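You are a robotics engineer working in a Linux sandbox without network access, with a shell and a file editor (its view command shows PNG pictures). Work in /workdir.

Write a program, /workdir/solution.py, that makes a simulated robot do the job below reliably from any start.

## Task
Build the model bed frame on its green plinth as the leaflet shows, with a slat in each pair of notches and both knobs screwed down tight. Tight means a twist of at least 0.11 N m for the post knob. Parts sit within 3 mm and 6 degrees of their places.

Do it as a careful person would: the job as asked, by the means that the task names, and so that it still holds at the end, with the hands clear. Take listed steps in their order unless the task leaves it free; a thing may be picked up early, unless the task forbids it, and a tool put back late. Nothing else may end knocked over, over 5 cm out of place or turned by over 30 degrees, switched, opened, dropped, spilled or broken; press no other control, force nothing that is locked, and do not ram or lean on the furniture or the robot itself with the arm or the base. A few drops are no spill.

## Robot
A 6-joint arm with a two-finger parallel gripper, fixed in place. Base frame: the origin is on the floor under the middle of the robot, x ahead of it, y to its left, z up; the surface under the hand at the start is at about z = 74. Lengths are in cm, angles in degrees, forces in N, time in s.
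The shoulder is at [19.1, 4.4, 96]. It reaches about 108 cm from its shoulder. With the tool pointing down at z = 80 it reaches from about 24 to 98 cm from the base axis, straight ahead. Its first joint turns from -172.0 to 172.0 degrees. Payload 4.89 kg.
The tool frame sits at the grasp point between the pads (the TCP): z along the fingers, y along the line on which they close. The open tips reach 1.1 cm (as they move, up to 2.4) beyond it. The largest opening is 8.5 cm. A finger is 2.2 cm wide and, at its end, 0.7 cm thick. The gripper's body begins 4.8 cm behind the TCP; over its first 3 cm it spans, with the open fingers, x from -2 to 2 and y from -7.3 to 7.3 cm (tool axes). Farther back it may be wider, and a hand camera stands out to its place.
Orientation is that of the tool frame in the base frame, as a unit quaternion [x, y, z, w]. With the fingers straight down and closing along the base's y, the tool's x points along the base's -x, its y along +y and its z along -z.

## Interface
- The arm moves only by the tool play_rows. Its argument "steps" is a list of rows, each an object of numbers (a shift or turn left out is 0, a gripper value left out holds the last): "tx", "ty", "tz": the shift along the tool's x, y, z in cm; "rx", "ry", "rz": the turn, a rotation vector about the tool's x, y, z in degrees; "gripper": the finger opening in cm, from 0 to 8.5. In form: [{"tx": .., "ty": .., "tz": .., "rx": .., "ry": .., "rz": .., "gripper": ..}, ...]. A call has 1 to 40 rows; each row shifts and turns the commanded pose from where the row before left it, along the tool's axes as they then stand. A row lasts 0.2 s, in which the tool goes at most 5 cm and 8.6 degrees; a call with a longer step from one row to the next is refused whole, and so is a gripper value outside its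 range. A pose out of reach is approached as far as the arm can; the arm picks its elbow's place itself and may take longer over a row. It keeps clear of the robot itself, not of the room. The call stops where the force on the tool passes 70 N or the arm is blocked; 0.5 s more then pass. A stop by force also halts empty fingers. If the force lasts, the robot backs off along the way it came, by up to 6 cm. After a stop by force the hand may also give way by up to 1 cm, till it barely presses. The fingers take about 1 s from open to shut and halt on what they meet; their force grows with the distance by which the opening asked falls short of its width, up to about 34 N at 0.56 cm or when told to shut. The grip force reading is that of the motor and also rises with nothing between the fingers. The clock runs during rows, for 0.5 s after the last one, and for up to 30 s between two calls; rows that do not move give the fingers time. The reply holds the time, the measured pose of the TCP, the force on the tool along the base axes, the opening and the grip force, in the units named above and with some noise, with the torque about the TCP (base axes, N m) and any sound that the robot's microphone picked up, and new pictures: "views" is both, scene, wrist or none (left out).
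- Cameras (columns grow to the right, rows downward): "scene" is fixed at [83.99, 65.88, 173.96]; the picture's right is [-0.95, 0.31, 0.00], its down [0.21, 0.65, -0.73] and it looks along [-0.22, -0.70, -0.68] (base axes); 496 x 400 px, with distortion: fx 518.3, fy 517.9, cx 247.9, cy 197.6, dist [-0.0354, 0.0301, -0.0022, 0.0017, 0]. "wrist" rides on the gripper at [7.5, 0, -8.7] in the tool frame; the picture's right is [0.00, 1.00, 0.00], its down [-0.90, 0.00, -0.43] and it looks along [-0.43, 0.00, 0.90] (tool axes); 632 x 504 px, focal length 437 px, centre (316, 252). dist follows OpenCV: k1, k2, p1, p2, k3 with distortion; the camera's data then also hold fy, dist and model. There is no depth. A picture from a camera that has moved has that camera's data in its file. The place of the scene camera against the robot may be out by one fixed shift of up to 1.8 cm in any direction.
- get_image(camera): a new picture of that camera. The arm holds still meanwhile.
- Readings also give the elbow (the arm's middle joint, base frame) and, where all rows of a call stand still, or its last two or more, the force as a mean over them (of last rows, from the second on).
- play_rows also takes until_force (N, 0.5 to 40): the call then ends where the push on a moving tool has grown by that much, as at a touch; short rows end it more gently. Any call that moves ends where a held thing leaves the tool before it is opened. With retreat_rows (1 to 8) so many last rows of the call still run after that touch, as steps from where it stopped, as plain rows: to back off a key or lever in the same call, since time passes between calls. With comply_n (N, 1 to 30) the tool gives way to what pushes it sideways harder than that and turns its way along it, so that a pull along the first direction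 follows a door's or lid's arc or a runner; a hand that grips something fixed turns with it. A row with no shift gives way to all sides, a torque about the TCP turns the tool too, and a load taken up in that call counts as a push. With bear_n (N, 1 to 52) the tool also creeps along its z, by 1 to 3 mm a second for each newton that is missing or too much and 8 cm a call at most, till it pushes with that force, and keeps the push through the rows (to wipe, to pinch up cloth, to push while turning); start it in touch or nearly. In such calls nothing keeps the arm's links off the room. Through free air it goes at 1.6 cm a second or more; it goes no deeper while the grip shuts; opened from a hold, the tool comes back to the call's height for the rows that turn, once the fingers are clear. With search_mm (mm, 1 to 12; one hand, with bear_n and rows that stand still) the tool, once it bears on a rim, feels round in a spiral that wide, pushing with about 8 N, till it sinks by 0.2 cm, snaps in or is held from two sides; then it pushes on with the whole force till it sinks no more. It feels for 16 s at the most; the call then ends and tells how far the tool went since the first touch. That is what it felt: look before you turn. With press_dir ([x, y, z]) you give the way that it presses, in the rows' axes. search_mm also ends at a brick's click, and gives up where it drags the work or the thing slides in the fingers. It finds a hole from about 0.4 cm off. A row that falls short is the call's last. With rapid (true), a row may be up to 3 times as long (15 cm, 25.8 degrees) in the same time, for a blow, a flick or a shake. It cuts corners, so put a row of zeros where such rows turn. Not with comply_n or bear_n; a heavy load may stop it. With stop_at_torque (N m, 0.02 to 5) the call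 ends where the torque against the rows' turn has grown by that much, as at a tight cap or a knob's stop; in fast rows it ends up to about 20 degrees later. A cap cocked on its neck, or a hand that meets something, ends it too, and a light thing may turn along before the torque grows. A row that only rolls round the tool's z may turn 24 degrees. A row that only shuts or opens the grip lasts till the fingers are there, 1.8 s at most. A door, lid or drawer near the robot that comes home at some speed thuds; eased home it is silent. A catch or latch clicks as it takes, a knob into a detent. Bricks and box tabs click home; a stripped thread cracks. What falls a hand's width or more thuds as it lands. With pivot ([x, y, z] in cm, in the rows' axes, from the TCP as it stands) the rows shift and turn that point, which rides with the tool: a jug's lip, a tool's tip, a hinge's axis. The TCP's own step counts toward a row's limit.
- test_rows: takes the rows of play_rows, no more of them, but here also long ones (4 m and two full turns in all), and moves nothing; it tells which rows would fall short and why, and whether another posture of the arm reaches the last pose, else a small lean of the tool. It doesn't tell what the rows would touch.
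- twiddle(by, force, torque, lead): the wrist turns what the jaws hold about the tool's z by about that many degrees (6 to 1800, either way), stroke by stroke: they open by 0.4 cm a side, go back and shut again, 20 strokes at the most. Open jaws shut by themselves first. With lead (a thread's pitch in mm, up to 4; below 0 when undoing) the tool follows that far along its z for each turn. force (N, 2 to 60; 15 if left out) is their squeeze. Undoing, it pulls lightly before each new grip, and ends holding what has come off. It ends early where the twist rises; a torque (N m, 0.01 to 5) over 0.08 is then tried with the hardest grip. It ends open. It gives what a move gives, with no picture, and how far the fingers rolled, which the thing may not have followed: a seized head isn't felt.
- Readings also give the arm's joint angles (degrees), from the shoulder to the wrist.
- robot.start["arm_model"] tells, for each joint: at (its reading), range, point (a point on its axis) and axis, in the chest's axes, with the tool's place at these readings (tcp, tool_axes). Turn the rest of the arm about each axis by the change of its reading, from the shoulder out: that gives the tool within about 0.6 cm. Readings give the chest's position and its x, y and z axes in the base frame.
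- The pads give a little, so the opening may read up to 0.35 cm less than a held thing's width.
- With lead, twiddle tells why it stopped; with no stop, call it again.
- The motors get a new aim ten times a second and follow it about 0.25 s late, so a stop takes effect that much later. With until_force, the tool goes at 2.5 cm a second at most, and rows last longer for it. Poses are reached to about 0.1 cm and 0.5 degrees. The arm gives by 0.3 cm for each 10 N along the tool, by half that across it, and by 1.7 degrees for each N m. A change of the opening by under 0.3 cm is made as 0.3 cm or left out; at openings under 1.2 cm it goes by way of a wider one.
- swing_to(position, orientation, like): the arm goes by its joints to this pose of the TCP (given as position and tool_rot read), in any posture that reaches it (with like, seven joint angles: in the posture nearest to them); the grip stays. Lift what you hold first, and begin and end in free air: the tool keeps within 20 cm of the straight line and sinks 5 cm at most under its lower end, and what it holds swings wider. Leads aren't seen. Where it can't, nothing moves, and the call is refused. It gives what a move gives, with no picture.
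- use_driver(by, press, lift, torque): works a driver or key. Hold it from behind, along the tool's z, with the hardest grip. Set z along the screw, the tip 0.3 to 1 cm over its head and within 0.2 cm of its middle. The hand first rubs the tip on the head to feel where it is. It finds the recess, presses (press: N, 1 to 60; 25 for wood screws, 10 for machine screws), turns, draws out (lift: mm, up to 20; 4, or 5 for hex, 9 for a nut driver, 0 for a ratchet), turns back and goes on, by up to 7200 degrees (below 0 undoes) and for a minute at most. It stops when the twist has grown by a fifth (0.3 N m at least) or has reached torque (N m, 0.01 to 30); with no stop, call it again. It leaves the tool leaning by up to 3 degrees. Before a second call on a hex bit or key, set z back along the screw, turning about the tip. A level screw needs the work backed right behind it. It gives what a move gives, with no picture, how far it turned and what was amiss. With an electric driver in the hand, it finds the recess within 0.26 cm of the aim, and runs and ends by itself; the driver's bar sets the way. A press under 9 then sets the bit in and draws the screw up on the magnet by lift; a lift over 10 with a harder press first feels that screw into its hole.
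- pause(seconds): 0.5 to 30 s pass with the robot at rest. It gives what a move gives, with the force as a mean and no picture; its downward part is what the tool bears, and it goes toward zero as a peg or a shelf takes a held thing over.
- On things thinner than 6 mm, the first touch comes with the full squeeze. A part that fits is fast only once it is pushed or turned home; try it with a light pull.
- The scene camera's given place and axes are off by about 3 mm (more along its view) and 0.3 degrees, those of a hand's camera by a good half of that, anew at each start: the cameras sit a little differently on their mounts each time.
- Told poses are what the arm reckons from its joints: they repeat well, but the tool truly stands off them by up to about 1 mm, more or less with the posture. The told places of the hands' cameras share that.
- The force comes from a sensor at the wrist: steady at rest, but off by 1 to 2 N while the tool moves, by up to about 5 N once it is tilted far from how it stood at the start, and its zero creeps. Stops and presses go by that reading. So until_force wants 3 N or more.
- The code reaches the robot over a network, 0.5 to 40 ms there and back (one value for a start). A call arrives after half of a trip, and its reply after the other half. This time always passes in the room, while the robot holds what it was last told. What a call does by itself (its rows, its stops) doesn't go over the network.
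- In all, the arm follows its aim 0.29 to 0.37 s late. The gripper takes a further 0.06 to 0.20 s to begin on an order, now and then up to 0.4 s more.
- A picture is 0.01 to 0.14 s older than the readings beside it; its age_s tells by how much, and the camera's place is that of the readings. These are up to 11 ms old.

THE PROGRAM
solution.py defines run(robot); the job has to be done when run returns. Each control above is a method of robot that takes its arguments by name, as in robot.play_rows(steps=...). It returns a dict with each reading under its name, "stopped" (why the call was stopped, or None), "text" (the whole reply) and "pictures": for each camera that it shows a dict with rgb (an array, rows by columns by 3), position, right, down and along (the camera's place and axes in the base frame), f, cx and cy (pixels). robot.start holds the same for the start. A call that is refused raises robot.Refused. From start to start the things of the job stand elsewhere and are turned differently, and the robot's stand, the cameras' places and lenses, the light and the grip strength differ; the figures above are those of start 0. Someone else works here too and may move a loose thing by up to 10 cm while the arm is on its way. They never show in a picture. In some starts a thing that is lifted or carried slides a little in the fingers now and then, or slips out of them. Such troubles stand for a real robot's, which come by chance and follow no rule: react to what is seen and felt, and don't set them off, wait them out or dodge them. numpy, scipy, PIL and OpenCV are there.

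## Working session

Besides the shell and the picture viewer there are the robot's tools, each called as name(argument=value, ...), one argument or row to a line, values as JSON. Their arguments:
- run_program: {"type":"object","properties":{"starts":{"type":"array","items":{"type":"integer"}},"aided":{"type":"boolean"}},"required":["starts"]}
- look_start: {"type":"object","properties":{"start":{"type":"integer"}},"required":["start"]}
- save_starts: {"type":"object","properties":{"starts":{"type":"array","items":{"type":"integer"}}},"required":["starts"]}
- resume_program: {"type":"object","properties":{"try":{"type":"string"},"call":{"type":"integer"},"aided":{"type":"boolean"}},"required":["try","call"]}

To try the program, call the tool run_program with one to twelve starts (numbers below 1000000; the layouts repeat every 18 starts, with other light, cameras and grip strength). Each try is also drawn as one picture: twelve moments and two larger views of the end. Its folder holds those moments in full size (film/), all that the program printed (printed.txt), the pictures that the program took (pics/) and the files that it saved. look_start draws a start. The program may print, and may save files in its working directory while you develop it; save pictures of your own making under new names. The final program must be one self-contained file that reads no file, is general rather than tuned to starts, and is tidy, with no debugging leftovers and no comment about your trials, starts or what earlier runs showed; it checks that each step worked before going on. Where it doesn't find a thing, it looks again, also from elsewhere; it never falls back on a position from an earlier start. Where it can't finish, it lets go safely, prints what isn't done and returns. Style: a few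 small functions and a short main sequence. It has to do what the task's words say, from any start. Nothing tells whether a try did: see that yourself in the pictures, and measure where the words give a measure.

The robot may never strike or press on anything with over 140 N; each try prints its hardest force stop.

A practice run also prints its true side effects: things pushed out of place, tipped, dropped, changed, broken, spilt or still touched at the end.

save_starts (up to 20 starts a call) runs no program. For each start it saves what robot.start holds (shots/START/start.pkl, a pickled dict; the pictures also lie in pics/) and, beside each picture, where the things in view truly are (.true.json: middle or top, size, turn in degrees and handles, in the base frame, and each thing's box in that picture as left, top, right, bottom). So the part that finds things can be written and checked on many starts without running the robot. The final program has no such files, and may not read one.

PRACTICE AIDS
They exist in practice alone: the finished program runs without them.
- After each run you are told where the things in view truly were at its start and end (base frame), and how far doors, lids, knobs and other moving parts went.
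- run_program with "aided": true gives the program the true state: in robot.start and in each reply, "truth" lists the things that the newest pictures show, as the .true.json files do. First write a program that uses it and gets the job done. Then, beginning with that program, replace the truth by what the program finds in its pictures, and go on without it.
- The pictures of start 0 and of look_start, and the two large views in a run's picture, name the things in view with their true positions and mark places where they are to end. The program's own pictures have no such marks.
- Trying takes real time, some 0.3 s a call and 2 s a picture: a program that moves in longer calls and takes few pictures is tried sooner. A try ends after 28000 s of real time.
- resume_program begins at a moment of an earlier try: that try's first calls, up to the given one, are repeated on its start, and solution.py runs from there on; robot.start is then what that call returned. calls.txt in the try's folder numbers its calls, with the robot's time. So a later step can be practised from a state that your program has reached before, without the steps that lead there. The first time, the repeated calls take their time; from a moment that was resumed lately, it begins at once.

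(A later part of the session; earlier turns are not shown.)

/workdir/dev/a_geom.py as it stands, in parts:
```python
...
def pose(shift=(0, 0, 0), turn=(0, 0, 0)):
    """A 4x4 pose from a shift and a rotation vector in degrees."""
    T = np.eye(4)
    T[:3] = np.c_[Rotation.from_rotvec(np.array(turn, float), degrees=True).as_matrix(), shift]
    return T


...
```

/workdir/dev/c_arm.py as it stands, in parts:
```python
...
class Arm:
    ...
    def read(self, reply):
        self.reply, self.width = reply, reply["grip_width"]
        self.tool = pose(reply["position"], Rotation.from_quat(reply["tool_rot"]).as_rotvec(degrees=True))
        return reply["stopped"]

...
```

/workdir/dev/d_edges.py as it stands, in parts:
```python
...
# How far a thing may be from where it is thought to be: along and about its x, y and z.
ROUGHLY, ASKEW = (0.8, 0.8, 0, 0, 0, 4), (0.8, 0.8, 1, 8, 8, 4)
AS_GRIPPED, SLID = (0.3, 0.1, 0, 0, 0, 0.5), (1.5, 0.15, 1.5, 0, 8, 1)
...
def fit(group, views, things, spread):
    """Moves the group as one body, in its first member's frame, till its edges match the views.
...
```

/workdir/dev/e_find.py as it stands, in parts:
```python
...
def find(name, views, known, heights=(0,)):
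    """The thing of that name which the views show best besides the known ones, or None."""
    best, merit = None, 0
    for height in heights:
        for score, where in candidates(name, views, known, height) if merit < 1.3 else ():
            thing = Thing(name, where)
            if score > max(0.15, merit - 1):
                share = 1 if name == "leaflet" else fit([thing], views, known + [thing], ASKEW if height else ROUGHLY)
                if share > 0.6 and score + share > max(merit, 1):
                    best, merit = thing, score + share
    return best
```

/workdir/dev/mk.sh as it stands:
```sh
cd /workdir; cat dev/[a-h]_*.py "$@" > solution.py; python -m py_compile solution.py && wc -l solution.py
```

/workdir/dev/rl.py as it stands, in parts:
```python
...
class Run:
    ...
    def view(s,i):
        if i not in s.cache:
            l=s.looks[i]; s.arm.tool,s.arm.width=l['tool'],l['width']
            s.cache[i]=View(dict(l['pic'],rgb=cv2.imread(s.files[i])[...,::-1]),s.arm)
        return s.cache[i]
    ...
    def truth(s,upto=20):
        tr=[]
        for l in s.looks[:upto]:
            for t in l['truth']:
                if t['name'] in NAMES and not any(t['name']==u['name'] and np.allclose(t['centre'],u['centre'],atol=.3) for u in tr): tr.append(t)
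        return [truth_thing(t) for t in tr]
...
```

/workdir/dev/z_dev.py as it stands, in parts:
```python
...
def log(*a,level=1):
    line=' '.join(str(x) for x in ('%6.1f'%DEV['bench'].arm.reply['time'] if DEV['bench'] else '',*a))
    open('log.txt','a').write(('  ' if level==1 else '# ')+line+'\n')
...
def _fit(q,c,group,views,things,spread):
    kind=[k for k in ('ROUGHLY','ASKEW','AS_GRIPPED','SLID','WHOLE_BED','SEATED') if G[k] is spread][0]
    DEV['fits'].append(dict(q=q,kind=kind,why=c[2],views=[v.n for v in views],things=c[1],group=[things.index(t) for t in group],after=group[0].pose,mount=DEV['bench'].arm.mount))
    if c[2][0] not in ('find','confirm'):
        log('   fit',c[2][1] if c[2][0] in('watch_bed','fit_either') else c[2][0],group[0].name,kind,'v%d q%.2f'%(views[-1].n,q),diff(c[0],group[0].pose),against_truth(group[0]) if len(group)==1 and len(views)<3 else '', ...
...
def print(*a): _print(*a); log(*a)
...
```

```bash
cd /workdir; cat > tmp/g6.py <<'E'
from rl import *
from multiprocessing import Pool
def job(d):
    r=Run(d.split('/')[-1]); idx=[i for i,l in enumerate(r.looks) if 'find_parts' in l['why']][0]
    V=[r.view(i) for i in range(idx-7,idx+4)]; tr=r.truth(idx+4); out=[]
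    for t in tr:
        if t.name=='rail':
            p0=t.pose; row=[]
            for dx,sp in ((0,ROUGHLY),(1.3,ROUGHLY),(-1.3,ROUGHLY),(1.3,(2.2,.8,0,0,0,4)),(-1.7,(2.2,.8,0,0,0,4)),(0,(2.2,.8,0,0,0,4))):
                t.pose=p0@pose((dx,.3,0),2*Z); q=fit([t],V,tr,sp); row+=[q,(inv(p0)@t.pose)[0,3]]
            t.pose=p0; out.append(row)
    return out
if __name__=='__main__':
    R=np.array(sum(Pool(2).map(job,sorted(glob.glob('/workdir/runs/021_*')),1),[])); np.set_printoptions(precision=2); print(R)
E
time ./py tmp/g6.py
```

```text
[[ 0.96  0.    0.82  1.72  0.81 -1.7   0.96  0.    0.96  0.    0.96  0.  ]
 [ 0.84 -0.1   0.74  1.56  0.74 -1.8   0.84 -0.1   0.84 -0.1   0.84 -0.1 ]
 [ 0.96 -0.07  0.81  1.66  0.79 -1.75  0.96 -0.07  0.96 -0.07  0.96 -0.07]
 [ 0.96 -0.01  0.79  1.68  0.8  -1.72  0.96 -0.01  0.96 -0.01  0.97 -0.01]
 [ 0.93 -0.01  0.76  1.66  0.74 -1.74  0.93 -0.01  0.92 -0.01  0.93 -0.01]
 [ 0.99 -0.03  0.79  2.05  0.81 -1.67  0.99 -0.03  0.99 -0.04  0.99 -0.03]
 [ 0.99  0.02  0.81  1.7   0.84 -1.71  0.99  0.02  0.99  0.02  0.99  0.02]
 [ 0.99 -0.02  0.81  1.67  0.8  -1.73  0.99 -0.02  0.99 -0.02  0.99 -0.02]
 [ 0.99 -0.05  0.8   1.66  0.8  -1.74  0.99 -0.05  0.99 -0.05  0.99 -0.05]
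 [ 0.99  0.03  0.86  1.74  0.86 -1.67  0.99  0.04  0.99  0.03  0.99  0.04]
 [ 0.97 -0.1   0.86  1.66  0.84 -1.73  0.97 -0.1   0.97 -0.1   0.97 -0.1 ]
 [ 0.98  0.02  0.86  1.7   0.86 -1.7   0.98  0.02  0.98  0.02  0.98  0.02]
 [ 0.87  0.05  0.71  1.75  0.7  -1.66  0.87  0.05  0.87  0.05  0.87  0.05]
 [ 0.96  0.04  0.77  1.74  0.8  -1.65  0.96  0.04  0.96  0.04  0.96  0.04]
 [ 0.97  0.14  0.83  1.84  0.82 -1.56  0.97  0.14  0.97  0.14  0.97  0.14]
 [ 0.84  0.14  0.73  1.84  0.71 -1.57  0.84  0.15  0.84  0.14  0.84  0.15]
 [ 0.98  0.06  0.81  1.76  0.79 -1.64  0.98  0.06  0.98  0.06  0.98  0.06]
 [ 0.93  0.06  0.78  1.75  0.77 -1.64  0.93  0.06  0.93  0.06  0.93  0.06]
 [ 0.99  0.01  0.85  1.7   0.83 -1.71  0.99  0.01  0.99  0.01  0.99  0.01]
 [ 0.99 -0.01  0.82  1.66  0.81 -1.74  0.99 -0.01  0.99 -0.01  0.99 -0.01]
 [ 0.98  0.03  0.79  1.72  0.79 -1.69  0.98  0.03  0.98  0.03  0.98  0.03]
 [ 0.97  0.    0.84  0.61  0.78 -1.74  0.97  0.    0.97 -0.    0.97  0.  ]
 [ 0.95  0.06  0.76  1.73  0.73 -1.66  0.96  0.06  0.95  0.06  0.95  0.06]
 [ 0.88  0.11  0.72  1.78  0.75 -1.61  0.88  0.11  0.88  0.1   0.88  0.11]]
real	0m54.973s
user	1m42.885s
sys	0m2.406s
```

```bash
cd /workdir; cat > dev/ed.py <<'E'
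def sub(p,old,new):
    p='/workdir/dev/'+p; s=open(p).read(); assert s.count(old)==1,(p,old,s.count(old)); open(p,'w').write(s.replace(old,new))
def cut(p,a,b):
    s=open('/workdir/dev/'+p).read(); i=s.index(a); return s[i:s.index(b,i)] if b else s[i:]
E
./py - <<'E'
from ed import *
sub('d_edges.py','ROUGHLY, ASKEW = (0.8, 0.8, 0, 0, 0, 4), (0.8, 0.8, 1, 8, 8, 4)','SPOTTED, ROUGHLY, ASKEW = (2.2, 1, 0, 0, 0, 4), (0.8, 0.8, 0, 0, 0, 4), (0.8, 0.8, 1, 8, 8, 4)')
sub('e_find.py','ASKEW if height else ROUGHLY','ASKEW if height else SPOTTED')
sub('z_dev.py',"('ROUGHLY',","('SPOTTED','ROUGHLY',")
E
cat > dev/sum.sh <<'E'
cd /workdir
for d in runs/$1_*; do echo "== ${d#runs/}"; grep -v '^#' $d/log.txt | grep -v "twiddle\|calibrate\|survey 1 13" | awk '{ if (NF==2 && $2 ~ /^(headboard|footboard|rail|beam|slat|knob)$/) {n++; last=$2"#"n; next} $1=int($1); if(last!=""){printf "[%s] ", last; last=""} print }' | cut -c1-130 | head -${2:-30}; done
E
sh dev/mk.sh dev/z_dev.py
```

```text
1079 solution.py
```

run_program(
  starts=[55,56,57,59,60,61,62,64,65,66],
  aided=true,
)

```text
start 55: the program ran to its end; ended at 1383 s after 404 calls; force stops 0; side effects: none; picture: runs/022_start55/film.png
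truly, at the start (base frame, cm): model plinth middle [64.9, -32.2, 74.9], turned 142.0 degrees; model headboard middle [91.3, -20.6, 80.8], turned -142.0 degrees; model footboard middle [43.7, -45.4, 77.6], turned 138.0 degrees; side rail middle [74.6, -17.2, 75.5], turned 136.0 degrees; side rail middle [95.5, -5.5, 75.5], turned 146.0 degrees; center beam middle [46.0, -20.5, 74.8], turned -147.0 degrees; bed slat middle [35.3, -40.0, 74.4], turned 126.0 degrees; bed slat middle [27.9, -47.2, 74.4], turned 45.0 degrees; bed slat middle [28.3, -57.0, 74.4], turned -140.0 degrees; bed slat middle [43.0, -67.4, 74.4], turned 46.0 degrees; bed slat middle [51.5, -55.5, 74.4], turned 47.0 degrees; bed slat middle [19.6, -61.5, 74.4], turned -159.0 degrees; post knob middle [64.8, 2.9, 75.4], turned -154.0 degrees; post knob middle [62.3, -3.0, 75.4], turned -154.0 degrees
truly, at the end (base frame, cm): model plinth middle [64.9, -32.2, 74.9], turned 142.0 degrees; model headboard middle [55.6, -25.1, 81.8], turned -37.0 degrees; model footboard middle [74.2, -39.4, 78.6], turned 142.0 degrees; side rail middle [60.3, -38.2, 79.5], turned -38.0 degrees; side rail middle [69.5, -26.3, 79.5], turned 142.0 degrees; center beam middle [64.9, -32.3, 78.4], turned 143.0 degrees; bed slat middle [58.2, -27.1, 79.6], turned -38.0 degrees; bed slat middle [60.9, -29.1, 79.6], turned 142.0 degrees; bed slat middle [63.6, -31.2, 79.6], turned -38.0 degrees; bed slat middle [71.7, -37.4, 79.6], turned -38.0 degrees; bed slat middle [69.0, -35.4, 79.6], turned 142.0 degrees; bed slat middle [66.3, -33.3, 79.6], turned -38.0 degrees; post knob middle [59.9, -18.3, 89.0], turned 169.0 degrees; post knob middle [50.2, -31.0, 89.0], turned 170.0 degrees
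Trouble: the fingers met something at the rail.
Trouble: the beam doesn't go in.
The bed is built.

start 56: the program ran to its end; ended at 2039 s after 589 calls; force stops 0; side effects: none; picture: runs/022_start56/film.png
truly, at the start (base frame, cm): model plinth middle [71.3, -44.4, 74.9], turned 139.0 degrees; model headboard middle [100.2, -27.4, 80.8], turned -134.0 degrees; model footboard middle [49.9, -54.0, 77.6], turned -113.0 degrees; side rail middle [81.0, -31.3, 75.5], turned 130.0 degrees; side rail middle [87.6, -30.2, 75.5], turned 138.0 degrees; center beam middle [62.2, -23.1, 74.8], turned -136.0 degrees; bed slat middle [41.2, -58.5, 74.4], turned -129.0 degrees; bed slat middle [28.2, -73.5, 74.4], turned -138.0 degrees; bed slat middle [30.5, -66.2, 74.4], turned -110.0 degrees; bed slat middle [67.6, -72.8, 74.4], turned 51.0 degrees; bed slat middle [53.5, -76.0, 74.4], turned -108.0 degrees; bed slat middle [37.4, -60.9, 74.4], turned -136.0 degrees; post knob middle [91.5, -15.8, 75.4], turned -1.0 degrees; post knob middle [88.2, -5.5, 75.4], turned -119.0 degrees
truly, at the end (base frame, cm): model plinth middle [71.3, -44.4, 74.9], turned 139.0 degrees; model headboard middle [62.4, -36.6, 81.8], turned -41.0 degrees; model footboard middle [80.2, -52.2, 78.6], turned 139.0 degrees; side rail middle [66.4, -50.2, 79.5], turned -41.0 degrees; side rail middle [92.2, -25.3, 74.8], turned 132.0 degrees; center beam middle [62.2, -23.1, 74.8], turned -136.0 degrees; bed slat middle [41.2, -58.5, 74.4], turned -129.0 degrees; bed slat middle [67.6, -72.8, 74.4], turned 51.0 degrees; bed slat middle [53.5, -76.0, 74.4], turned -108.0 degrees; bed slat middle [37.4, -60.9, 74.4], turned -136.0 degrees; post knob middle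 [91.5, -15.8, 75.4], turned -1.0 degrees; post knob middle [88.2, -5.5, 75.4], turned -119.0 degrees
Trouble: the rail slipped out.
Trouble: no rail is in sight that can be put in.
Trouble: no rail is in sight that can be put in.
Trouble: no rail is in sight that can be put in.
Trouble: no rail is in sight that can be put in.
Trouble: the rail isn't where it was.
Trouble: no rail is in sight that can be put in.
Trouble: no rail is in sight that can be put in.
Trouble: no rail is in sight that can be put in.
Trouble: no rail is in sight that can be put in.
Trouble: no rail is in sight that can be put in.
Trouble: no rail is in sight that can be put in.
Not done: rail, beam, slat, slat, slat, slat, slat, slat, knob, knob.

start 57: the program ran to its end; ended at 1679 s after 471 calls; force stops 0; side effects: none; picture: runs/022_start57/film.png
truly, at the start (base frame, cm): model plinth middle [66.1, -34.0, 74.9], turned -136.0 degrees; model headboard middle [93.6, -4.2, 80.8], turned 9.0 degrees; model footboard middle [51.8, -47.2, 77.6], turned 45.0 degrees; side rail middle [77.3, -16.8, 75.5], turned 141.0 degrees; side rail middle [79.5, -10.0, 75.5], turned -41.0 degrees; center beam middle [52.1, -21.7, 74.8], turned -134.0 degrees; bed slat middle [41.8, -46.4, 74.4], turned 38.0 degrees; bed slat middle [55.8, -24.1, 74.4], turned 142.0 degrees; bed slat middle [31.6, -48.9, 74.4], turned -124.0 degrees; bed slat middle [60.0, -61.5, 74.4], turned 145.0 degrees; bed slat middle [50.3, -75.7, 74.4], turned 72.0 degrees; bed slat middle [44.7, -64.9, 74.4], turned 120.0 degrees; post knob middle [89.8, -20.4, 75.4], turned -130.0 degrees; post knob middle [80.0, 3.6, 75.4], turned -89.0 degrees
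truly, at the end (base frame, cm): model plinth middle [66.2, -34.1, 74.9], turned -136.0 degrees; model headboard middle [57.6, -42.2, 81.8], turned 44.0 degrees; model footboard middle [74.8, -25.9, 78.6], turned -136.0 degrees; side rail middle [71.4, -39.5, 79.5], turned 43.0 degrees; side rail middle [61.0, -28.6, 79.5], turned -137.0 degrees; center beam middle [66.2, -34.1, 78.4], turned -137.0 degrees; bed slat middle [65.0, -35.2, 79.6], turned 43.0 degrees; bed slat middle [62.5, -37.5, 79.6], turned -137.0 degrees; bed slat middle [60.0, -39.9, 79.6], turned -137.0 degrees; bed slat middle [69.9, -30.6, 79.6], turned 43.0 degrees; bed slat middle [72.4, -28.2, 79.6], turned -137.0 degrees; bed slat middle [67.5, -32.9, 79.6], turned 43.0 degrees; post knob middle [51.6, -36.9, 89.0], turned -82.0 degrees; post knob middle [62.7, -48.4, 89.0], turned -100.0 degrees
Trouble: the footboard slipped out.
Trouble: the footboard doesn't sit in its place.
Trouble: the footboard doesn't sit in its place.
Trouble: the footboard doesn't sit in its place.
The bed is built.

start 59: the program ran to its end; ended at 1931 s after 677 calls; force stops 0; side effects: none; picture: runs/022_start59/film.png
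truly, at the start (base frame, cm): model plinth middle [65.0, -45.6, 74.9], turned -125.0 degrees; model headboard middle [98.5, -18.2, 80.8], turned -134.0 degrees; model footboard middle [52.4, -70.2, 77.6], turned -140.0 degrees; side rail middle [80.1, -12.3, 75.5], turned -127.0 degrees; side rail middle [83.9, -34.4, 75.5], turned 128.0 degrees; center beam middle [53.2, -35.3, 74.8], turned -135.0 degrees; bed slat middle [38.0, -58.3, 74.4], turned -130.0 degrees; bed slat middle [30.4, -64.0, 74.4], turned -118.0 degrees; bed slat middle [22.2, -74.8, 74.4], turned 48.0 degrees; bed slat middle [69.3, -68.1, 74.4], turned -31.0 degrees; bed slat middle [36.0, -78.8, 74.4], turned -139.0 degrees; bed slat middle [64.5, -86.8, 74.4], turned 168.0 degrees; post knob middle [83.4, -18.9, 75.4], turned -53.0 degrees; post knob middle [63.3, -21.9, 75.4], turned -56.0 degrees
truly, at the end (base frame, cm): model plinth middle [65.0, -45.6, 74.9], turned -125.0 degrees; model headboard middle [71.8, -35.9, 81.8], turned -125.0 degrees; model footboard middle [58.3, -55.2, 78.6], turned 55.0 degrees; side rail middle [71.2, -49.9, 79.5], turned 55.0 degrees; center beam middle [65.0, -45.6, 78.4], turned 55.0 degrees; bed slat middle [69.9, -38.6, 79.6], turned -125.0 degrees; bed slat middle [67.9, -41.4, 79.6], turned 55.0 degrees; bed slat middle [66.0, -44.1, 79.6], turned 55.0 degrees; bed slat middle [62.1, -49.7, 79.6], turned 55.0 degrees; bed slat middle [64.1, -46.9, 79.6], turned -125.0 degrees; bed slat middle [68.9, -92.0, 74.4], turned 168.0 degrees; post knob middle [83.4, -18.9, 75.4], turned -53.0 degrees; post knob middle [63.3, -21.9, 75.4], turned -56.0 degrees
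Trouble: the slat isn't in the fingers.
Trouble: no slat is in sight that can be put in.
Trouble: no slat is in sight that can be put in.
Trouble: no slat is in sight that can be put in.
Trouble: no slat is in sight that can be put in.
Trouble: no slat is in sight that can be put in.
Trouble: no slat is in sight that can be put in.
Trouble: no slat is in sight that can be put in.
Trouble: no slat is in sight that can be put in.
Trouble: no slat is in sight that can be put in.
Trouble: no slat is in sight that can be put in.
Trouble: no slat is in sight that can be put in.
Not done: slat, knob, knob.

start 60: the program ran to its end; ended at 2261 s after 782 calls; force stops 0; side effects: none; picture: runs/022_start60/film.png
truly, at the start (base frame, cm): model plinth middle [65.4, -35.9, 74.9], turned 133.0 degrees; model headboard middle [98.1, -14.2, 80.8], turned -172.0 degrees; model footboard middle [50.3, -55.0, 77.6], turned 28.0 degrees; side rail middle [77.0, -24.3, 75.5], turned 140.0 degrees; side rail middle [81.1, -19.9, 75.5], turned 142.0 degrees; center beam middle [46.8, -26.2, 74.8], turned 56.0 degrees; bed slat middle [34.6, -50.5, 74.4], turned -136.0 degrees; bed slat middle [35.5, -60.4, 74.4], turned -137.0 degrees; bed slat middle [24.4, -72.1, 74.4], turned 74.0 degrees; bed slat middle [56.0, -77.2, 74.4], turned 105.0 degrees; bed slat middle [29.8, -61.9, 74.4], turned 47.0 degrees; bed slat middle [44.0, -68.1, 74.4], turned -47.0 degrees; post knob middle [71.5, -6.1, 75.4], turned 40.0 degrees; post knob middle [64.8, -12.0, 75.4], turned 151.0 degrees
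truly, at the end (base frame, cm): model plinth middle [65.4, -35.8, 74.9], turned 133.0 degrees; model headboard middle [57.3, -27.2, 81.8], turned -47.0 degrees; model footboard middle [73.4, -44.5, 78.6], turned 133.0 degrees; side rail middle [59.9, -41.0, 79.5], turned -47.0 degrees; side rail middle [70.9, -30.8, 79.5], turned 133.0 degrees; center beam middle [51.5, -51.4, 74.8], turned -45.0 degrees; bed slat middle [34.6, -50.5, 74.4], turned -136.0 degrees; bed slat middle [35.5, -60.4, 74.4], turned -137.0 degrees; bed slat middle [24.4, -72.1, 74.4], turned 74.0 degrees; bed slat middle [56.0, -77.2, 74.4], turned 105.0 degrees; bed slat middle [29.8, -61.9, 74.4], turned 47.0 degrees; bed slat middle [44.0, -68.1, 74.4], turned -47.0 degrees; bed frame leaflet middle [93.2, -53.3, 87.3], turned -139.0 degrees
Trouble: the fingers met something at the beam.
Trouble: the beam doesn't go in.
Trouble: the beam doesn't go in.
Trouble: the beam doesn't go in.
Trouble: the beam doesn't go in.
Trouble: the beam doesn't go in.
Trouble: the beam doesn't go in.
Trouble: the beam doesn't go in.
Trouble: the beam doesn't go in.
Trouble: the beam doesn't go in.
Trouble: the beam doesn't go in.
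Trouble: the beam doesn't go in.
Not done: beam, slat, slat, slat, slat, slat, slat, knob, knob.

start 61: the program ran to its end; ended at 2081 s after 659 calls; force stops 0; side effects: bd beam on the floor; picture: runs/022_start61/film.png
truly, at the start (base frame, cm): model plinth middle [68.7, -41.6, 74.9], turned 137.0 degrees; model headboard middle [88.2, -1.8, 80.8], turned 79.0 degrees; model footboard middle [58.2, -55.6, 77.6], turned 41.0 degrees; side rail middle [81.1, -23.1, 75.5], turned 134.0 degrees; side rail middle [93.7, -26.4, 75.5], turned 119.0 degrees; center beam middle [75.2, -26.3, 74.8], turned -44.0 degrees; bed slat middle [52.5, -26.2, 74.4], turned 139.0 degrees; bed slat middle [28.1, -62.4, 74.4], turned -139.0 degrees; bed slat middle [38.6, -53.0, 74.4], turned -123.0 degrees; bed slat middle [53.3, -58.5, 74.4], turned 51.0 degrees; bed slat middle [53.7, -65.4, 74.4], turned -138.0 degrees; bed slat middle [54.3, -82.3, 74.4], turned -146.0 degrees; post knob middle [77.2, -12.9, 75.4], turned -164.0 degrees; post knob middle [69.1, -9.2, 75.4], turned -69.0 degrees
truly, at the end (base frame, cm): model plinth middle [68.7, -41.6, 74.9], turned 137.0 degrees; model headboard middle [60.1, -33.4, 81.8], turned -43.0 degrees; model footboard middle [77.3, -49.6, 78.6], turned 137.0 degrees; side rail middle [63.6, -47.1, 79.5], turned -43.0 degrees; side rail middle [74.0, -36.1, 79.5], turned 137.0 degrees; bed slat middle [52.5, -26.2, 74.4], turned 139.0 degrees; bed slat middle [38.6, -53.0, 74.4], turned -123.0 degrees; bed slat middle [53.3, -58.5, 74.4], turned 51.0 degrees; bed slat middle [53.7, -65.4, 74.4], turned -138.0 degrees; post knob middle [77.2, -12.9, 75.4], turned -164.0 degrees; post knob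 middle [69.1, -9.2, 75.4], turned -69.0 degrees
Trouble: the beam doesn't go in.
Trouble: the beam doesn't go in.
Trouble: no beam is in sight that can be put in.
Trouble: no beam is in sight that can be put in.
Trouble: no beam is in sight that can be put in.
Trouble: no beam is in sight that can be put in.
Trouble: no beam is in sight that can be put in.
Trouble: no beam is in sight that can be put in.
Trouble: no beam is in sight that can be put in.
Trouble: no beam is in sight that can be put in.
Trouble: no beam is in sight that can be put in.
Trouble: no beam is in sight that can be put in.
Not done: beam, slat, slat, slat, slat, slat, slat, knob, knob.

start 62: the program ran to its end; ended at 2040 s after 756 calls; force stops 0; side effects: none; picture: runs/022_start62/film.png
truly, at the start (base frame, cm): model plinth middle [69.2, -24.5, 74.9], turned -47.0 degrees; model headboard middle [95.3, -12.9, 80.8], turned -143.0 degrees; model footboard middle [59.9, -42.4, 77.6], turned 15.0 degrees; side rail middle [97.0, -1.2, 75.5], turned -35.0 degrees; side rail middle [84.7, -15.8, 75.5], turned 131.0 degrees; center beam middle [51.7, -15.1, 74.8], turned -136.0 degrees; bed slat middle [33.8, -35.1, 74.4], turned 102.0 degrees; bed slat middle [20.5, -51.7, 74.4], turned 120.0 degrees; bed slat middle [32.3, -62.8, 74.4], turned 19.0 degrees; bed slat middle [54.7, -52.6, 74.4], turned -139.0 degrees; bed slat middle [40.3, -49.3, 74.4], turned -147.0 degrees; bed slat middle [45.9, -65.5, 74.4], turned -134.0 degrees; post knob middle [79.1, -2.5, 75.4], turned 118.0 degrees; post knob middle [51.2, -10.3, 75.4], turned -32.0 degrees
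truly, at the end (base frame, cm): model plinth middle [69.2, -24.5, 74.9], turned -47.0 degrees; model footboard middle [77.2, -33.2, 78.6], turned 133.0 degrees; side rail middle [74.8, -19.4, 79.5], turned 133.0 degrees; side rail middle [63.7, -29.6, 79.5], turned -47.0 degrees; center beam middle [84.7, 7.4, 74.8], turned -175.0 degrees; bed slat middle [54.7, -52.6, 74.4], turned -139.0 degrees; bed slat middle [45.9, -65.5, 74.4], turned -134.0 degrees; post knob middle [79.1, -2.5, 75.4], turned 118.0 degrees; post knob middle [51.2, -10.3, 75.4], turned -32.0 degrees
Trouble: the beam doesn't go in.
Trouble: the beam doesn't go in.
Trouble: the beam doesn't go in.
Trouble: the beam doesn't go in.
Trouble: the beam slipped out.
Trouble: the beam doesn't go in.
Trouble: the beam doesn't go in.
Trouble: the beam doesn't go in.
Trouble: the beam doesn't go in.
Trouble: the beam slipped out.
Trouble: the beam doesn't go in.
Trouble: the beam doesn't go in.
Not done: beam, slat, slat, slat, slat, slat, slat, knob, knob.

start 64: the program ran to its end; ended at 1237 s after 342 calls; force stops 0; side effects: none; picture: runs/022_start64/film.png
truly, at the start (base frame, cm): model plinth middle [71.0, -24.1, 74.9], turned -36.0 degrees; model headboard middle [95.2, 10.5, 80.8], turned -53.0 degrees; model footboard middle [61.9, -43.5, 77.6], turned 59.0 degrees; side rail middle [78.3, -3.8, 75.5], turned 135.0 degrees; side rail middle [100.3, -10.0, 75.5], turned 121.0 degrees; center beam middle [50.5, -12.4, 74.8], turned -139.0 degrees; bed slat middle [49.3, -29.5, 74.4], turned -146.0 degrees; bed slat middle [52.2, -57.7, 74.4], turned -124.0 degrees; bed slat middle [40.4, -31.9, 74.4], turned -107.0 degrees; bed slat middle [55.5, -46.8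, 74.4], turned -138.0 degrees; bed slat middle [62.4, -59.4, 74.4], turned -135.0 degrees; bed slat middle [35.7, -45.4, 74.4], turned 74.0 degrees; post knob middle [81.5, 5.8, 75.4], turned -171.0 degrees; post knob middle [105.8, -2.3, 75.4], turned 35.0 degrees
truly, at the end (base frame, cm): model plinth middle [71.0, -24.1, 74.9], turned -36.0 degrees; model headboard middle [61.5, -17.2, 81.8], turned -36.0 degrees; model footboard middle [80.6, -31.1, 78.6], turned 144.0 degrees; side rail middle [66.6, -30.2, 79.5], turned -36.0 degrees; side rail middle [75.5, -18.1, 79.5], turned 144.0 degrees; center beam middle [71.0, -24.2, 78.4], turned 144.0 degrees; bed slat middle [66.9, -21.2, 79.6], turned 144.0 degrees; bed slat middle [75.2, -27.2, 79.6], turned 143.0 degrees; bed slat middle [64.2, -19.2, 79.6], turned 143.0 degrees; bed slat middle [72.4, -25.1, 79.6], turned 144.0 degrees; bed slat middle [77.9, -29.2, 79.6], turned 143.0 degrees; bed slat middle [69.7, -23.2, 79.6], turned 143.0 degrees; post knob middle [56.2, -23.3, 89.0], turned 157.0 degrees; post knob middle [65.6, -10.3, 89.0], turned 1.0 degrees
Trouble: the slat isn't in the fingers.
The bed is built.

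start 65: the program ran to its end; ended at 1196 s after 334 calls; force stops 0; side effects: none; picture: runs/022_start65/film.png
truly, at the start (base frame, cm): model plinth middle [60.7, -34.8, 74.9], turned -136.0 degrees; model headboard middle [77.3, -2.5, 80.8], turned -146.0 degrees; model footboard middle [34.8, -41.4, 77.6], turned 53.0 degrees; side rail middle [75.3, -21.6, 75.5], turned 130.0 degrees; side rail middle [79.0, -14.9, 75.5], turned 128.0 degrees; center beam middle [47.9, -20.6, 74.8], turned -141.0 degrees; bed slat middle [23.6, -63.2, 74.4], turned -132.0 degrees; bed slat middle [17.0, -45.6, 74.4], turned -50.0 degrees; bed slat middle [33.6, -55.0, 74.4], turned 45.0 degrees; bed slat middle [45.2, -53.9, 74.4], turned 172.0 degrees; bed slat middle [49.3, -62.9, 74.4], turned 134.0 degrees; bed slat middle [32.6, -63.7, 74.4], turned 52.0 degrees; post knob middle [91.5, -6.0, 75.4], turned -97.0 degrees; post knob middle [64.3, -6.3, 75.4], turned 118.0 degrees; bed frame leaflet middle [78.9, -57.2, 87.3], turned -133.0 degrees
truly, at the end (base frame, cm): model plinth middle [60.7, -34.8, 74.9], turned -136.0 degrees; model headboard middle [52.3, -43.0, 81.8], turned 44.0 degrees; model footboard middle [69.2, -26.6, 78.6], turned -136.0 degrees; side rail middle [65.9, -40.2, 79.5], turned 44.0 degrees; side rail middle [55.5, -29.4, 79.5], turned -136.0 degrees; center beam middle [60.7, -34.8, 78.4], turned -136.0 degrees; bed slat middle [59.5, -36.0, 79.6], turned -136.0 degrees; bed slat middle [54.6, -40.7, 79.6], turned 44.0 degrees; bed slat middle [57.1, -38.3, 79.6], turned 44.0 degrees; bed slat middle [62.0, -33.6, 79.6], turned 44.0 degrees; bed slat middle [66.8, -28.9, 79.6], turned 44.0 degrees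; bed slat middle [64.4, -31.3, 79.6], turned 44.0 degrees; post knob middle [46.2, -37.8, 89.0], turned -110.0 degrees; post knob middle [57.3, -49.3, 89.0], turned 166.0 degrees; bed frame leaflet middle [78.9, -57.2, 87.3], turned -133.0 degrees
Trouble: the knob isn't on its stud.
The bed is built.

start 66: the program ran to its end; ended at 1380 s after 384 calls; force stops 0; side effects: none; picture: runs/022_start66/film.png
truly, at the start (base frame, cm): model plinth middle [65.2, -41.1, 74.9], turned -141.0 degrees; model headboard middle [90.0, -18.1, 80.8], turned -135.0 degrees; model footboard middle [45.7, -51.2, 77.6], turned 47.0 degrees; side rail middle [81.0, -26.6, 75.5], turned 134.0 degrees; side rail middle [83.0, -21.2, 75.5], turned 130.0 degrees; center beam middle [55.9, -25.9, 74.8], turned -141.0 degrees; bed slat middle [39.7, -53.4, 74.4], turned -128.0 degrees; bed slat middle [35.3, -59.2, 74.4], turned -151.0 degrees; bed slat middle [25.1, -64.7, 74.4], turned -126.0 degrees; bed slat middle [59.7, -75.4, 74.4], turned -133.0 degrees; bed slat middle [48.1, -76.4, 74.4], turned 80.0 degrees; bed slat middle [66.8, -64.4, 74.4], turned 122.0 degrees; post knob middle [100.6, -17.4, 75.4], turned 125.0 degrees; post knob middle [67.1, -9.6, 75.4], turned -146.0 degrees
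truly, at the end (base frame, cm): model plinth middle [65.2, -41.1, 74.9], turned -141.0 degrees; model headboard middle [56.1, -48.5, 81.8], turned 39.0 degrees; model footboard middle [74.4, -33.7, 78.6], turned -141.0 degrees; side rail middle [69.9, -47.0, 79.5], turned 39.0 degrees; side rail middle [60.5, -35.3, 79.5], turned -141.0 degrees; center beam middle [65.3, -41.1, 78.4], turned -141.0 degrees; bed slat middle [63.9, -42.2, 79.6], turned -141.0 degrees; bed slat middle [58.6, -46.5, 79.6], turned -141.0 degrees; bed slat middle [61.3, -44.3, 79.6], turned -141.0 degrees; bed slat middle [71.8, -35.8, 79.6], turned -141.0 degrees; bed slat middle [66.5, -40.1, 79.6], turned -141.0 degrees; bed slat middle [69.2, -37.9, 79.6], turned 39.0 degrees; post knob middle [50.5, -42.8, 89.0], turned 165.0 degrees; post knob middle [60.6, -55.2, 89.0], turned -102.0 degrees
Trouble: the headboard slipped out.
Trouble: the slat isn't in the fingers.
The bed is built.
```

```bash
cd /workdir; for s in 55 60 61 62; do echo == $s; awk '/ beam$/{c++} c>=1' runs/022_start$s/log.txt | grep -v "find\|SLID\|map_table\|bed_is" | head -$([ $s = 60 ] && echo 22 || echo 15) | cut -c3-150; done; grep -h real runs/022_*/log.txt | cut -c10- | paste -s
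```

```text
== 55
 418.8 beam
 430.6    fit take beam ROUGHLY v45 q1.00 [ 0.02  0.04 -0.  ] [-0.   0.   0.3] truth [0.04 0.02 0.  ] yaw -0.3 tilt 0
 444.5    fit line_up beam AS_GRIPPED v46 q0.82 [0.01 0.04 0.  ] [-0.   0.   0.1] truth [-0.01 -0.09 -0.04] yaw 0.0 tilt 1
 444.5    fit line_up plinth WHOLE_BED v46 q0.88 [ 0.03 -0.    0.01] [-0.  -0.1  0.1] 
 454.5    WIGGLE -0.00
 457.5    WIGGLE -0.01
 457.5    down 0.59 NOT IN
 460.0    fit line_up beam AS_GRIPPED v47 q0.99 [-0. -0. -0.] [ 0. -0.  0.] truth [ 0.03 -0.02 -0.65] yaw -0.5 tilt 0
 460.0    fit line_up plinth WHOLE_BED v47 q0.87 [-0.07 -0.   -0.02] [-0.   0.1 -0.1] 
 470.6    WIGGLE -0.00
 473.6    WIGGLE 0.02
 473.6    down 0.61 NOT IN
 476.1    fit line_up beam AS_GRIPPED v48 q0.99 [-0.04  0.    0.  ] [-0.  0.  0.] truth [ 0.   -0.02 -0.65] yaw -0.6 tilt 0
 476.1    fit line_up plinth WHOLE_BED v48 q0.79 [-0.01  0.01  0.  ] [-0.   0.1  0.1] 
 485.8    WIGGLE -0.00
== 60
 304.8 beam
 310.7    fit take beam ROUGHLY v32 q0.94 [ 0.11 -0.    0.  ] [-0.   0.   0.1] truth [ 0.04 -0.04  0.  ] yaw -0.3 tilt 0
 315.2 Trouble: the fingers met something at the beam.
 393.1 survey 5 9 [ 78.  -46.2  42.3 117.3]
 393.1 beam
 411.5    fit take beam ROUGHLY v45 q0.93 [ 0.06 -0.02  0.  ] [ 0.   0.  -0.2] truth [0.07 0.01 0.  ] yaw 0.3 tilt 0
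 426.2    fit line_up beam AS_GRIPPED v46 q0.76 [ 0.03 -0.06  0.  ] [ 0.  -0.   0.1] truth [-0.01 -0.02 -0.01] yaw 0.4 tilt 0
 426.2    fit line_up plinth WHOLE_BED v46 q0.78 [-0.08  0.03 -0.01] [0. 0. 0.] 
 437.1    WIGGLE 0.00
 440.2    WIGGLE 0.00
 440.2    down 0.86 NOT IN
 442.8    fit line_up beam AS_GRIPPED v47 q0.98 [0.05 0.01 0.  ] [ 0.  -0.  -0.1] truth [-0.1  -0.04 -0.77] yaw 0.0 tilt 1
 442.8    fit line_up plinth WHOLE_BED v47 q0.82 [ 0.18 -0.01  0.01] [ 0.  -0.   0.1] 
 454.6    WIGGLE -0.01
 457.7    WIGGLE -0.02
 457.7    down 0.84 NOT IN
 460.3    fit line_up beam AS_GRIPPED v48 q0.99 [-0.   -0.01  0.  ] [-0.   0.   0.2] truth [-0.06 -0.07 -0.75] yaw -0.5 tilt 0
 460.3    fit line_up plinth WHOLE_BED v48 q0.79 [-0.04  0.02  0.04] [-0.  -0.1 -0. ] 
 470.1    WIGGLE -0.01
 473.2    WIGGLE 0.03
 473.2    down 0.80 NOT IN
 473.2 Trouble: the beam doesn't go in.
== 61
 305.6 beam
 319.2    fit take beam ROUGHLY v32 q0.91 [ 0.03 -0.01 -0.  ] [-0.  -0.   0.2] truth [0.05 0.01 0.  ] yaw -0.5 tilt 0
 336.3    fit line_up beam AS_GRIPPED v33 q0.82 [-0.04  0.05 -0.  ] [-0.  -0.   0.1] truth [ 0.17 -0.03  0.02] yaw -0.0 tilt 0
 336.3    fit line_up plinth WHOLE_BED v33 q0.84 [0.01 0.05 0.06] [-0.  -0.1  0. ] 
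 346.0    WIGGLE -0.01
 349.0    WIGGLE 0.00
 349.0    down 0.68 NOT IN
 351.5    fit line_up beam AS_GRIPPED v34 q0.97 [ 0.    0.01 -0.  ] [-0.   0.   0.1] truth [ 0.08 -0.03 -0.64] yaw -0.1 tilt 0
 351.5    fit line_up plinth WHOLE_BED v34 q0.89 [-0.07  0.02 -0.01] [ 0.  -0.  -0.1] 
 362.8    WIGGLE 0.00
 365.8    WIGGLE -0.00
 365.8    down 0.70 NOT IN
 368.3    fit line_up beam AS_GRIPPED v35 q0.97 [ 0.   -0.01  0.  ] [ 0.   0.  -0.1] truth [ 0.14  0.02 -0.62] yaw -0.3 tilt 0
 368.3    fit line_up plinth WHOLE_BED v35 q0.82 [ 0.07  0.01 -0.01] [-0.  -0.   0.1] 
 378.8    WIGGLE -0.01
== 62
 300.4 beam
 313.6    fit take beam ROUGHLY v32 q1.00 [ 0.03 -0.05 -0.  ] [-0.  -0.  -0.1] truth [ 0.05 -0.02 -0.  ] yaw -0.3 tilt 0
 329.0    fit line_up beam AS_GRIPPED v33 q0.63 [0.11 0.01 0.  ] [ 0.  -0.  -0.3] truth [-0.03  0.03 -0.25] yaw -0.1 tilt 2
 329.0    fit line_up plinth WHOLE_BED v33 q0.93 [ 0.09 -0.03 -0.03] [-0.1  0.1  0.1] 
 340.3    WIGGLE -0.01
 343.4    WIGGLE 0.00
 343.4    down 0.82 NOT IN
 345.9    fit line_up beam AS_GRIPPED v34 q0.95 [-0.03 -0.02 -0.  ] [ 0.  -0.  -0.1] truth [ 0.19  0.02 -0.9 ] yaw 0.6 tilt 0
 345.9    fit line_up plinth WHOLE_BED v34 q0.93 [-0.    0.05 -0.05] [-0.   0.1  0.1] 
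 356.9    WIGGLE -0.07
 360.0    WIGGLE -0.17
 360.0    down 0.78 NOT IN
 362.5    fit line_up beam AS_GRIPPED v35 q0.99 [-0.05  0.02 -0.  ] [ 0.  -0.   0.2] truth [ 0.26 -0.01 -0.72] yaw -0.1 tilt 1
 362.5    fit line_up plinth WHOLE_BED v35 q0.91 [-0.02 -0.02 -0.03] [-0.   0.1 -0.1] 
 373.8    WIGGLE -0.16
real 1697 s cpu 135	real 2471 s cpu 647	real 2131 s cpu 289	real 2317 s cpu 339	real 2752 s cpu 288	real 2523 s cpu 557	real 2612 s cpu 295	real 1626 s cpu 117	real 1487 s cpu 98	real 1816 s cpu 164
```

```bash
cd /workdir; grep -v "WIGGLE\|find_parts\|WHOLE_BED\|find [rsklhf]" runs/022_start61/log.txt | awk '/ beam$/{c++} c>=1' | sed -n '3,32p' | cut -c3-160; echo; grep "STOP\|SET DOWN" runs/022_start{56,57,60,62,66}/log.txt | cut -c10-100
```

```text
 336.3    fit line_up beam AS_GRIPPED v33 q0.82 [-0.04  0.05 -0.  ] [-0.  -0.   0.1] truth [ 0.17 -0.03  0.02] yaw -0.0 tilt 0
 336.3    fit line_up beam SLID v33 q0.97 [-0.04  0.01  0.67] [ 0.  -0.4  0.1] truth [ 0.17  0.01 -0.65] yaw -0.0 tilt 0
 349.0    down 0.68 NOT IN
 351.5    fit line_up beam AS_GRIPPED v34 q0.97 [ 0.    0.01 -0.  ] [-0.   0.   0.1] truth [ 0.08 -0.03 -0.64] yaw -0.1 tilt 0
 351.5    fit line_up beam SLID v34 q0.97 [-0.    0.01 -0.01] [-0.   0.1  0.1] truth [ 0.08 -0.03 -0.63] yaw -0.1 tilt 0
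 365.8    down 0.70 NOT IN
 368.3    fit line_up beam AS_GRIPPED v35 q0.97 [ 0.   -0.01  0.  ] [ 0.   0.  -0.1] truth [ 0.14  0.02 -0.62] yaw -0.3 tilt 0
 368.3    fit line_up beam SLID v35 q0.92 [-0.43 -0.    0.03] [-0.  -0.2 -0.1] truth [ 0.57  0.02 -0.65] yaw -0.3 tilt 0
 381.8    down 0.70 NOT IN
 381.8 Trouble: the beam doesn't go in.
 381.8    SET DOWN [ 82.1 -22.   74. ]
 401.1    fit bed_is_there plinth ROUGHLY v36 q0.92 [ 0.08 -0.01  0.  ] [-0.   0.  -0.1] 
 436.4    fit map_table plinth ROUGHLY v43 q0.85 [-0.13 -0.02 -0.  ] [-0.  0. -0.] 
 463.6    find beam [ 82.2  -21.91  74.  ] 165
 463.6 survey 5 9 [ 83.4 -27.9  36.8 122.7]
 463.6 beam
 481.7    fit take beam ROUGHLY v48 q0.82 [0.01 0.07 0.  ] [ 0.   0.  -0.2] truth [-0.03  0.02 -0.  ] yaw 0.1 tilt 0
 492.7    fit line_up beam AS_GRIPPED v49 q0.83 [ 0.11 -0.04 -0.  ] [-0.  0.  0.] truth [-0.14  0.02 -0.09] yaw 0.3 tilt 0
 492.7    fit line_up beam SLID v49 q0.99 [ 0.1  -0.    0.68] [0.  0.5 0. ] truth [-0.13 -0.02 -0.77] yaw 0.3 tilt 0
 505.9    down 0.70 NOT IN
 508.4    fit line_up beam AS_GRIPPED v50 q0.98 [-0.03  0.   -0.  ] [-0.  0.  0.] truth [-0.11 -0.07 -0.41] yaw 0.3 tilt 3
 508.4    fit line_up beam SLID v50 q0.98 [-0.08 -0.01  0.28] [0.  2.5 0.1] truth [-0.06 -0.06 -0.7 ] yaw 0.2 tilt 3
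 521.4    down 0.56 NOT IN
 523.9    fit line_up beam AS_GRIPPED v51 q0.97 [0.03 0.   0.  ] [ 0.  -0.  -0.1] truth [-0.16 -0.06 -0.49] yaw 0.2 tilt 1
 523.9    fit line_up beam SLID v51 q0.97 [ 0.01 -0.    0.21] [ 0.   0.8 -0.1] truth [-0.14 -0.06 -0.7 ] yaw 0.2 tilt 1
 537.2    down 1.23 NOT IN
 537.2 Trouble: the beam doesn't go in.
 537.2    SET DOWN [67.  0. 74.]
 572.4    fit bed_is_there plinth ROUGHLY v52 q0.92 [ 0.03  0.   -0.  ] [-0.   0.  -0.2] 
 609.9    fit map_table plinth ROUGHLY v59 q0.85 [-0.06 -0.02 -0.  ] [0. 0. 0.] 

start56/log.txt:   303.9    STOP [87.03, -30.67, 85.94] stopped in row 5: the held thing le
start57/log.txt:   177.5    STOP [49.17, -45.58, 91.33] stopped in row 4: the held thing le
start60/log.txt:   473.2    SET DOWN [ 51.62 -51.62  74.  ]
start60/log.txt:   650.0    SET DOWN [ 51.62 -51.62  74.  ]
start60/log.txt:   829.3    SET DOWN [ 51.62 -51.62  74.  ]
start60/log.txt:  1007.2    SET DOWN [ 51.62 -51.62  74.  ]
start60/log.txt:  1182.3    SET DOWN [ 51.62 -51.62  74.  ]
start60/log.txt:  1359.9    SET DOWN [ 51.62 -51.62  74.  ]
start60/log.txt:  1536.5    SET DOWN [ 51.62 -51.62  74.  ]
start60/log.txt:  1713.4    SET DOWN [ 51.62 -51.62  74.  ]
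start60/log.txt:  1888.9    SET DOWN [ 51.62 -51.62  74.  ]
start60/log.txt:  2065.8    SET DOWN [ 51.62 -51.62  74.  ]
start60/log.txt:  2244.6    SET DOWN [ 51.62 -51.62  74.  ]
start62/log.txt:   376.9    SET DOWN [84.68  7.41 74.  ]
start62/log.txt:   537.6    SET DOWN [84.68  7.41 74.  ]
start62/log.txt:   696.8    SET DOWN [84.68  7.41 74.  ]
start62/log.txt:   858.9    SET DOWN [84.68  7.41 74.  ]
start62/log.txt:   967.0    STOP [80.13, 7.05, 78.47] stopped in row 1: the held thing left
start62/log.txt:  1120.2    SET DOWN [84.68  7.41 74.  ]
start62/log.txt:  1280.6    SET DOWN [84.68  7.41 74.  ]
start62/log.txt:  1441.7    SET DOWN [84.68  7.41 74.  ]
start62/log.txt:  1601.6    SET DOWN [84.68  7.41 74.  ]
start62/log.txt:  1710.1    STOP [80.14, 7.0, 84.16] stopped in row 4: the held thing left 
start62/log.txt:  1866.8    SET DOWN [84.68  7.41 74.  ]
start62/log.txt:  2030.1    SET DOWN [84.68  7.41 74.  ]
start66/log.txt:   144.7    STOP [87.78, -23.11, 89.79] stopped in row 9: the held thing le
```

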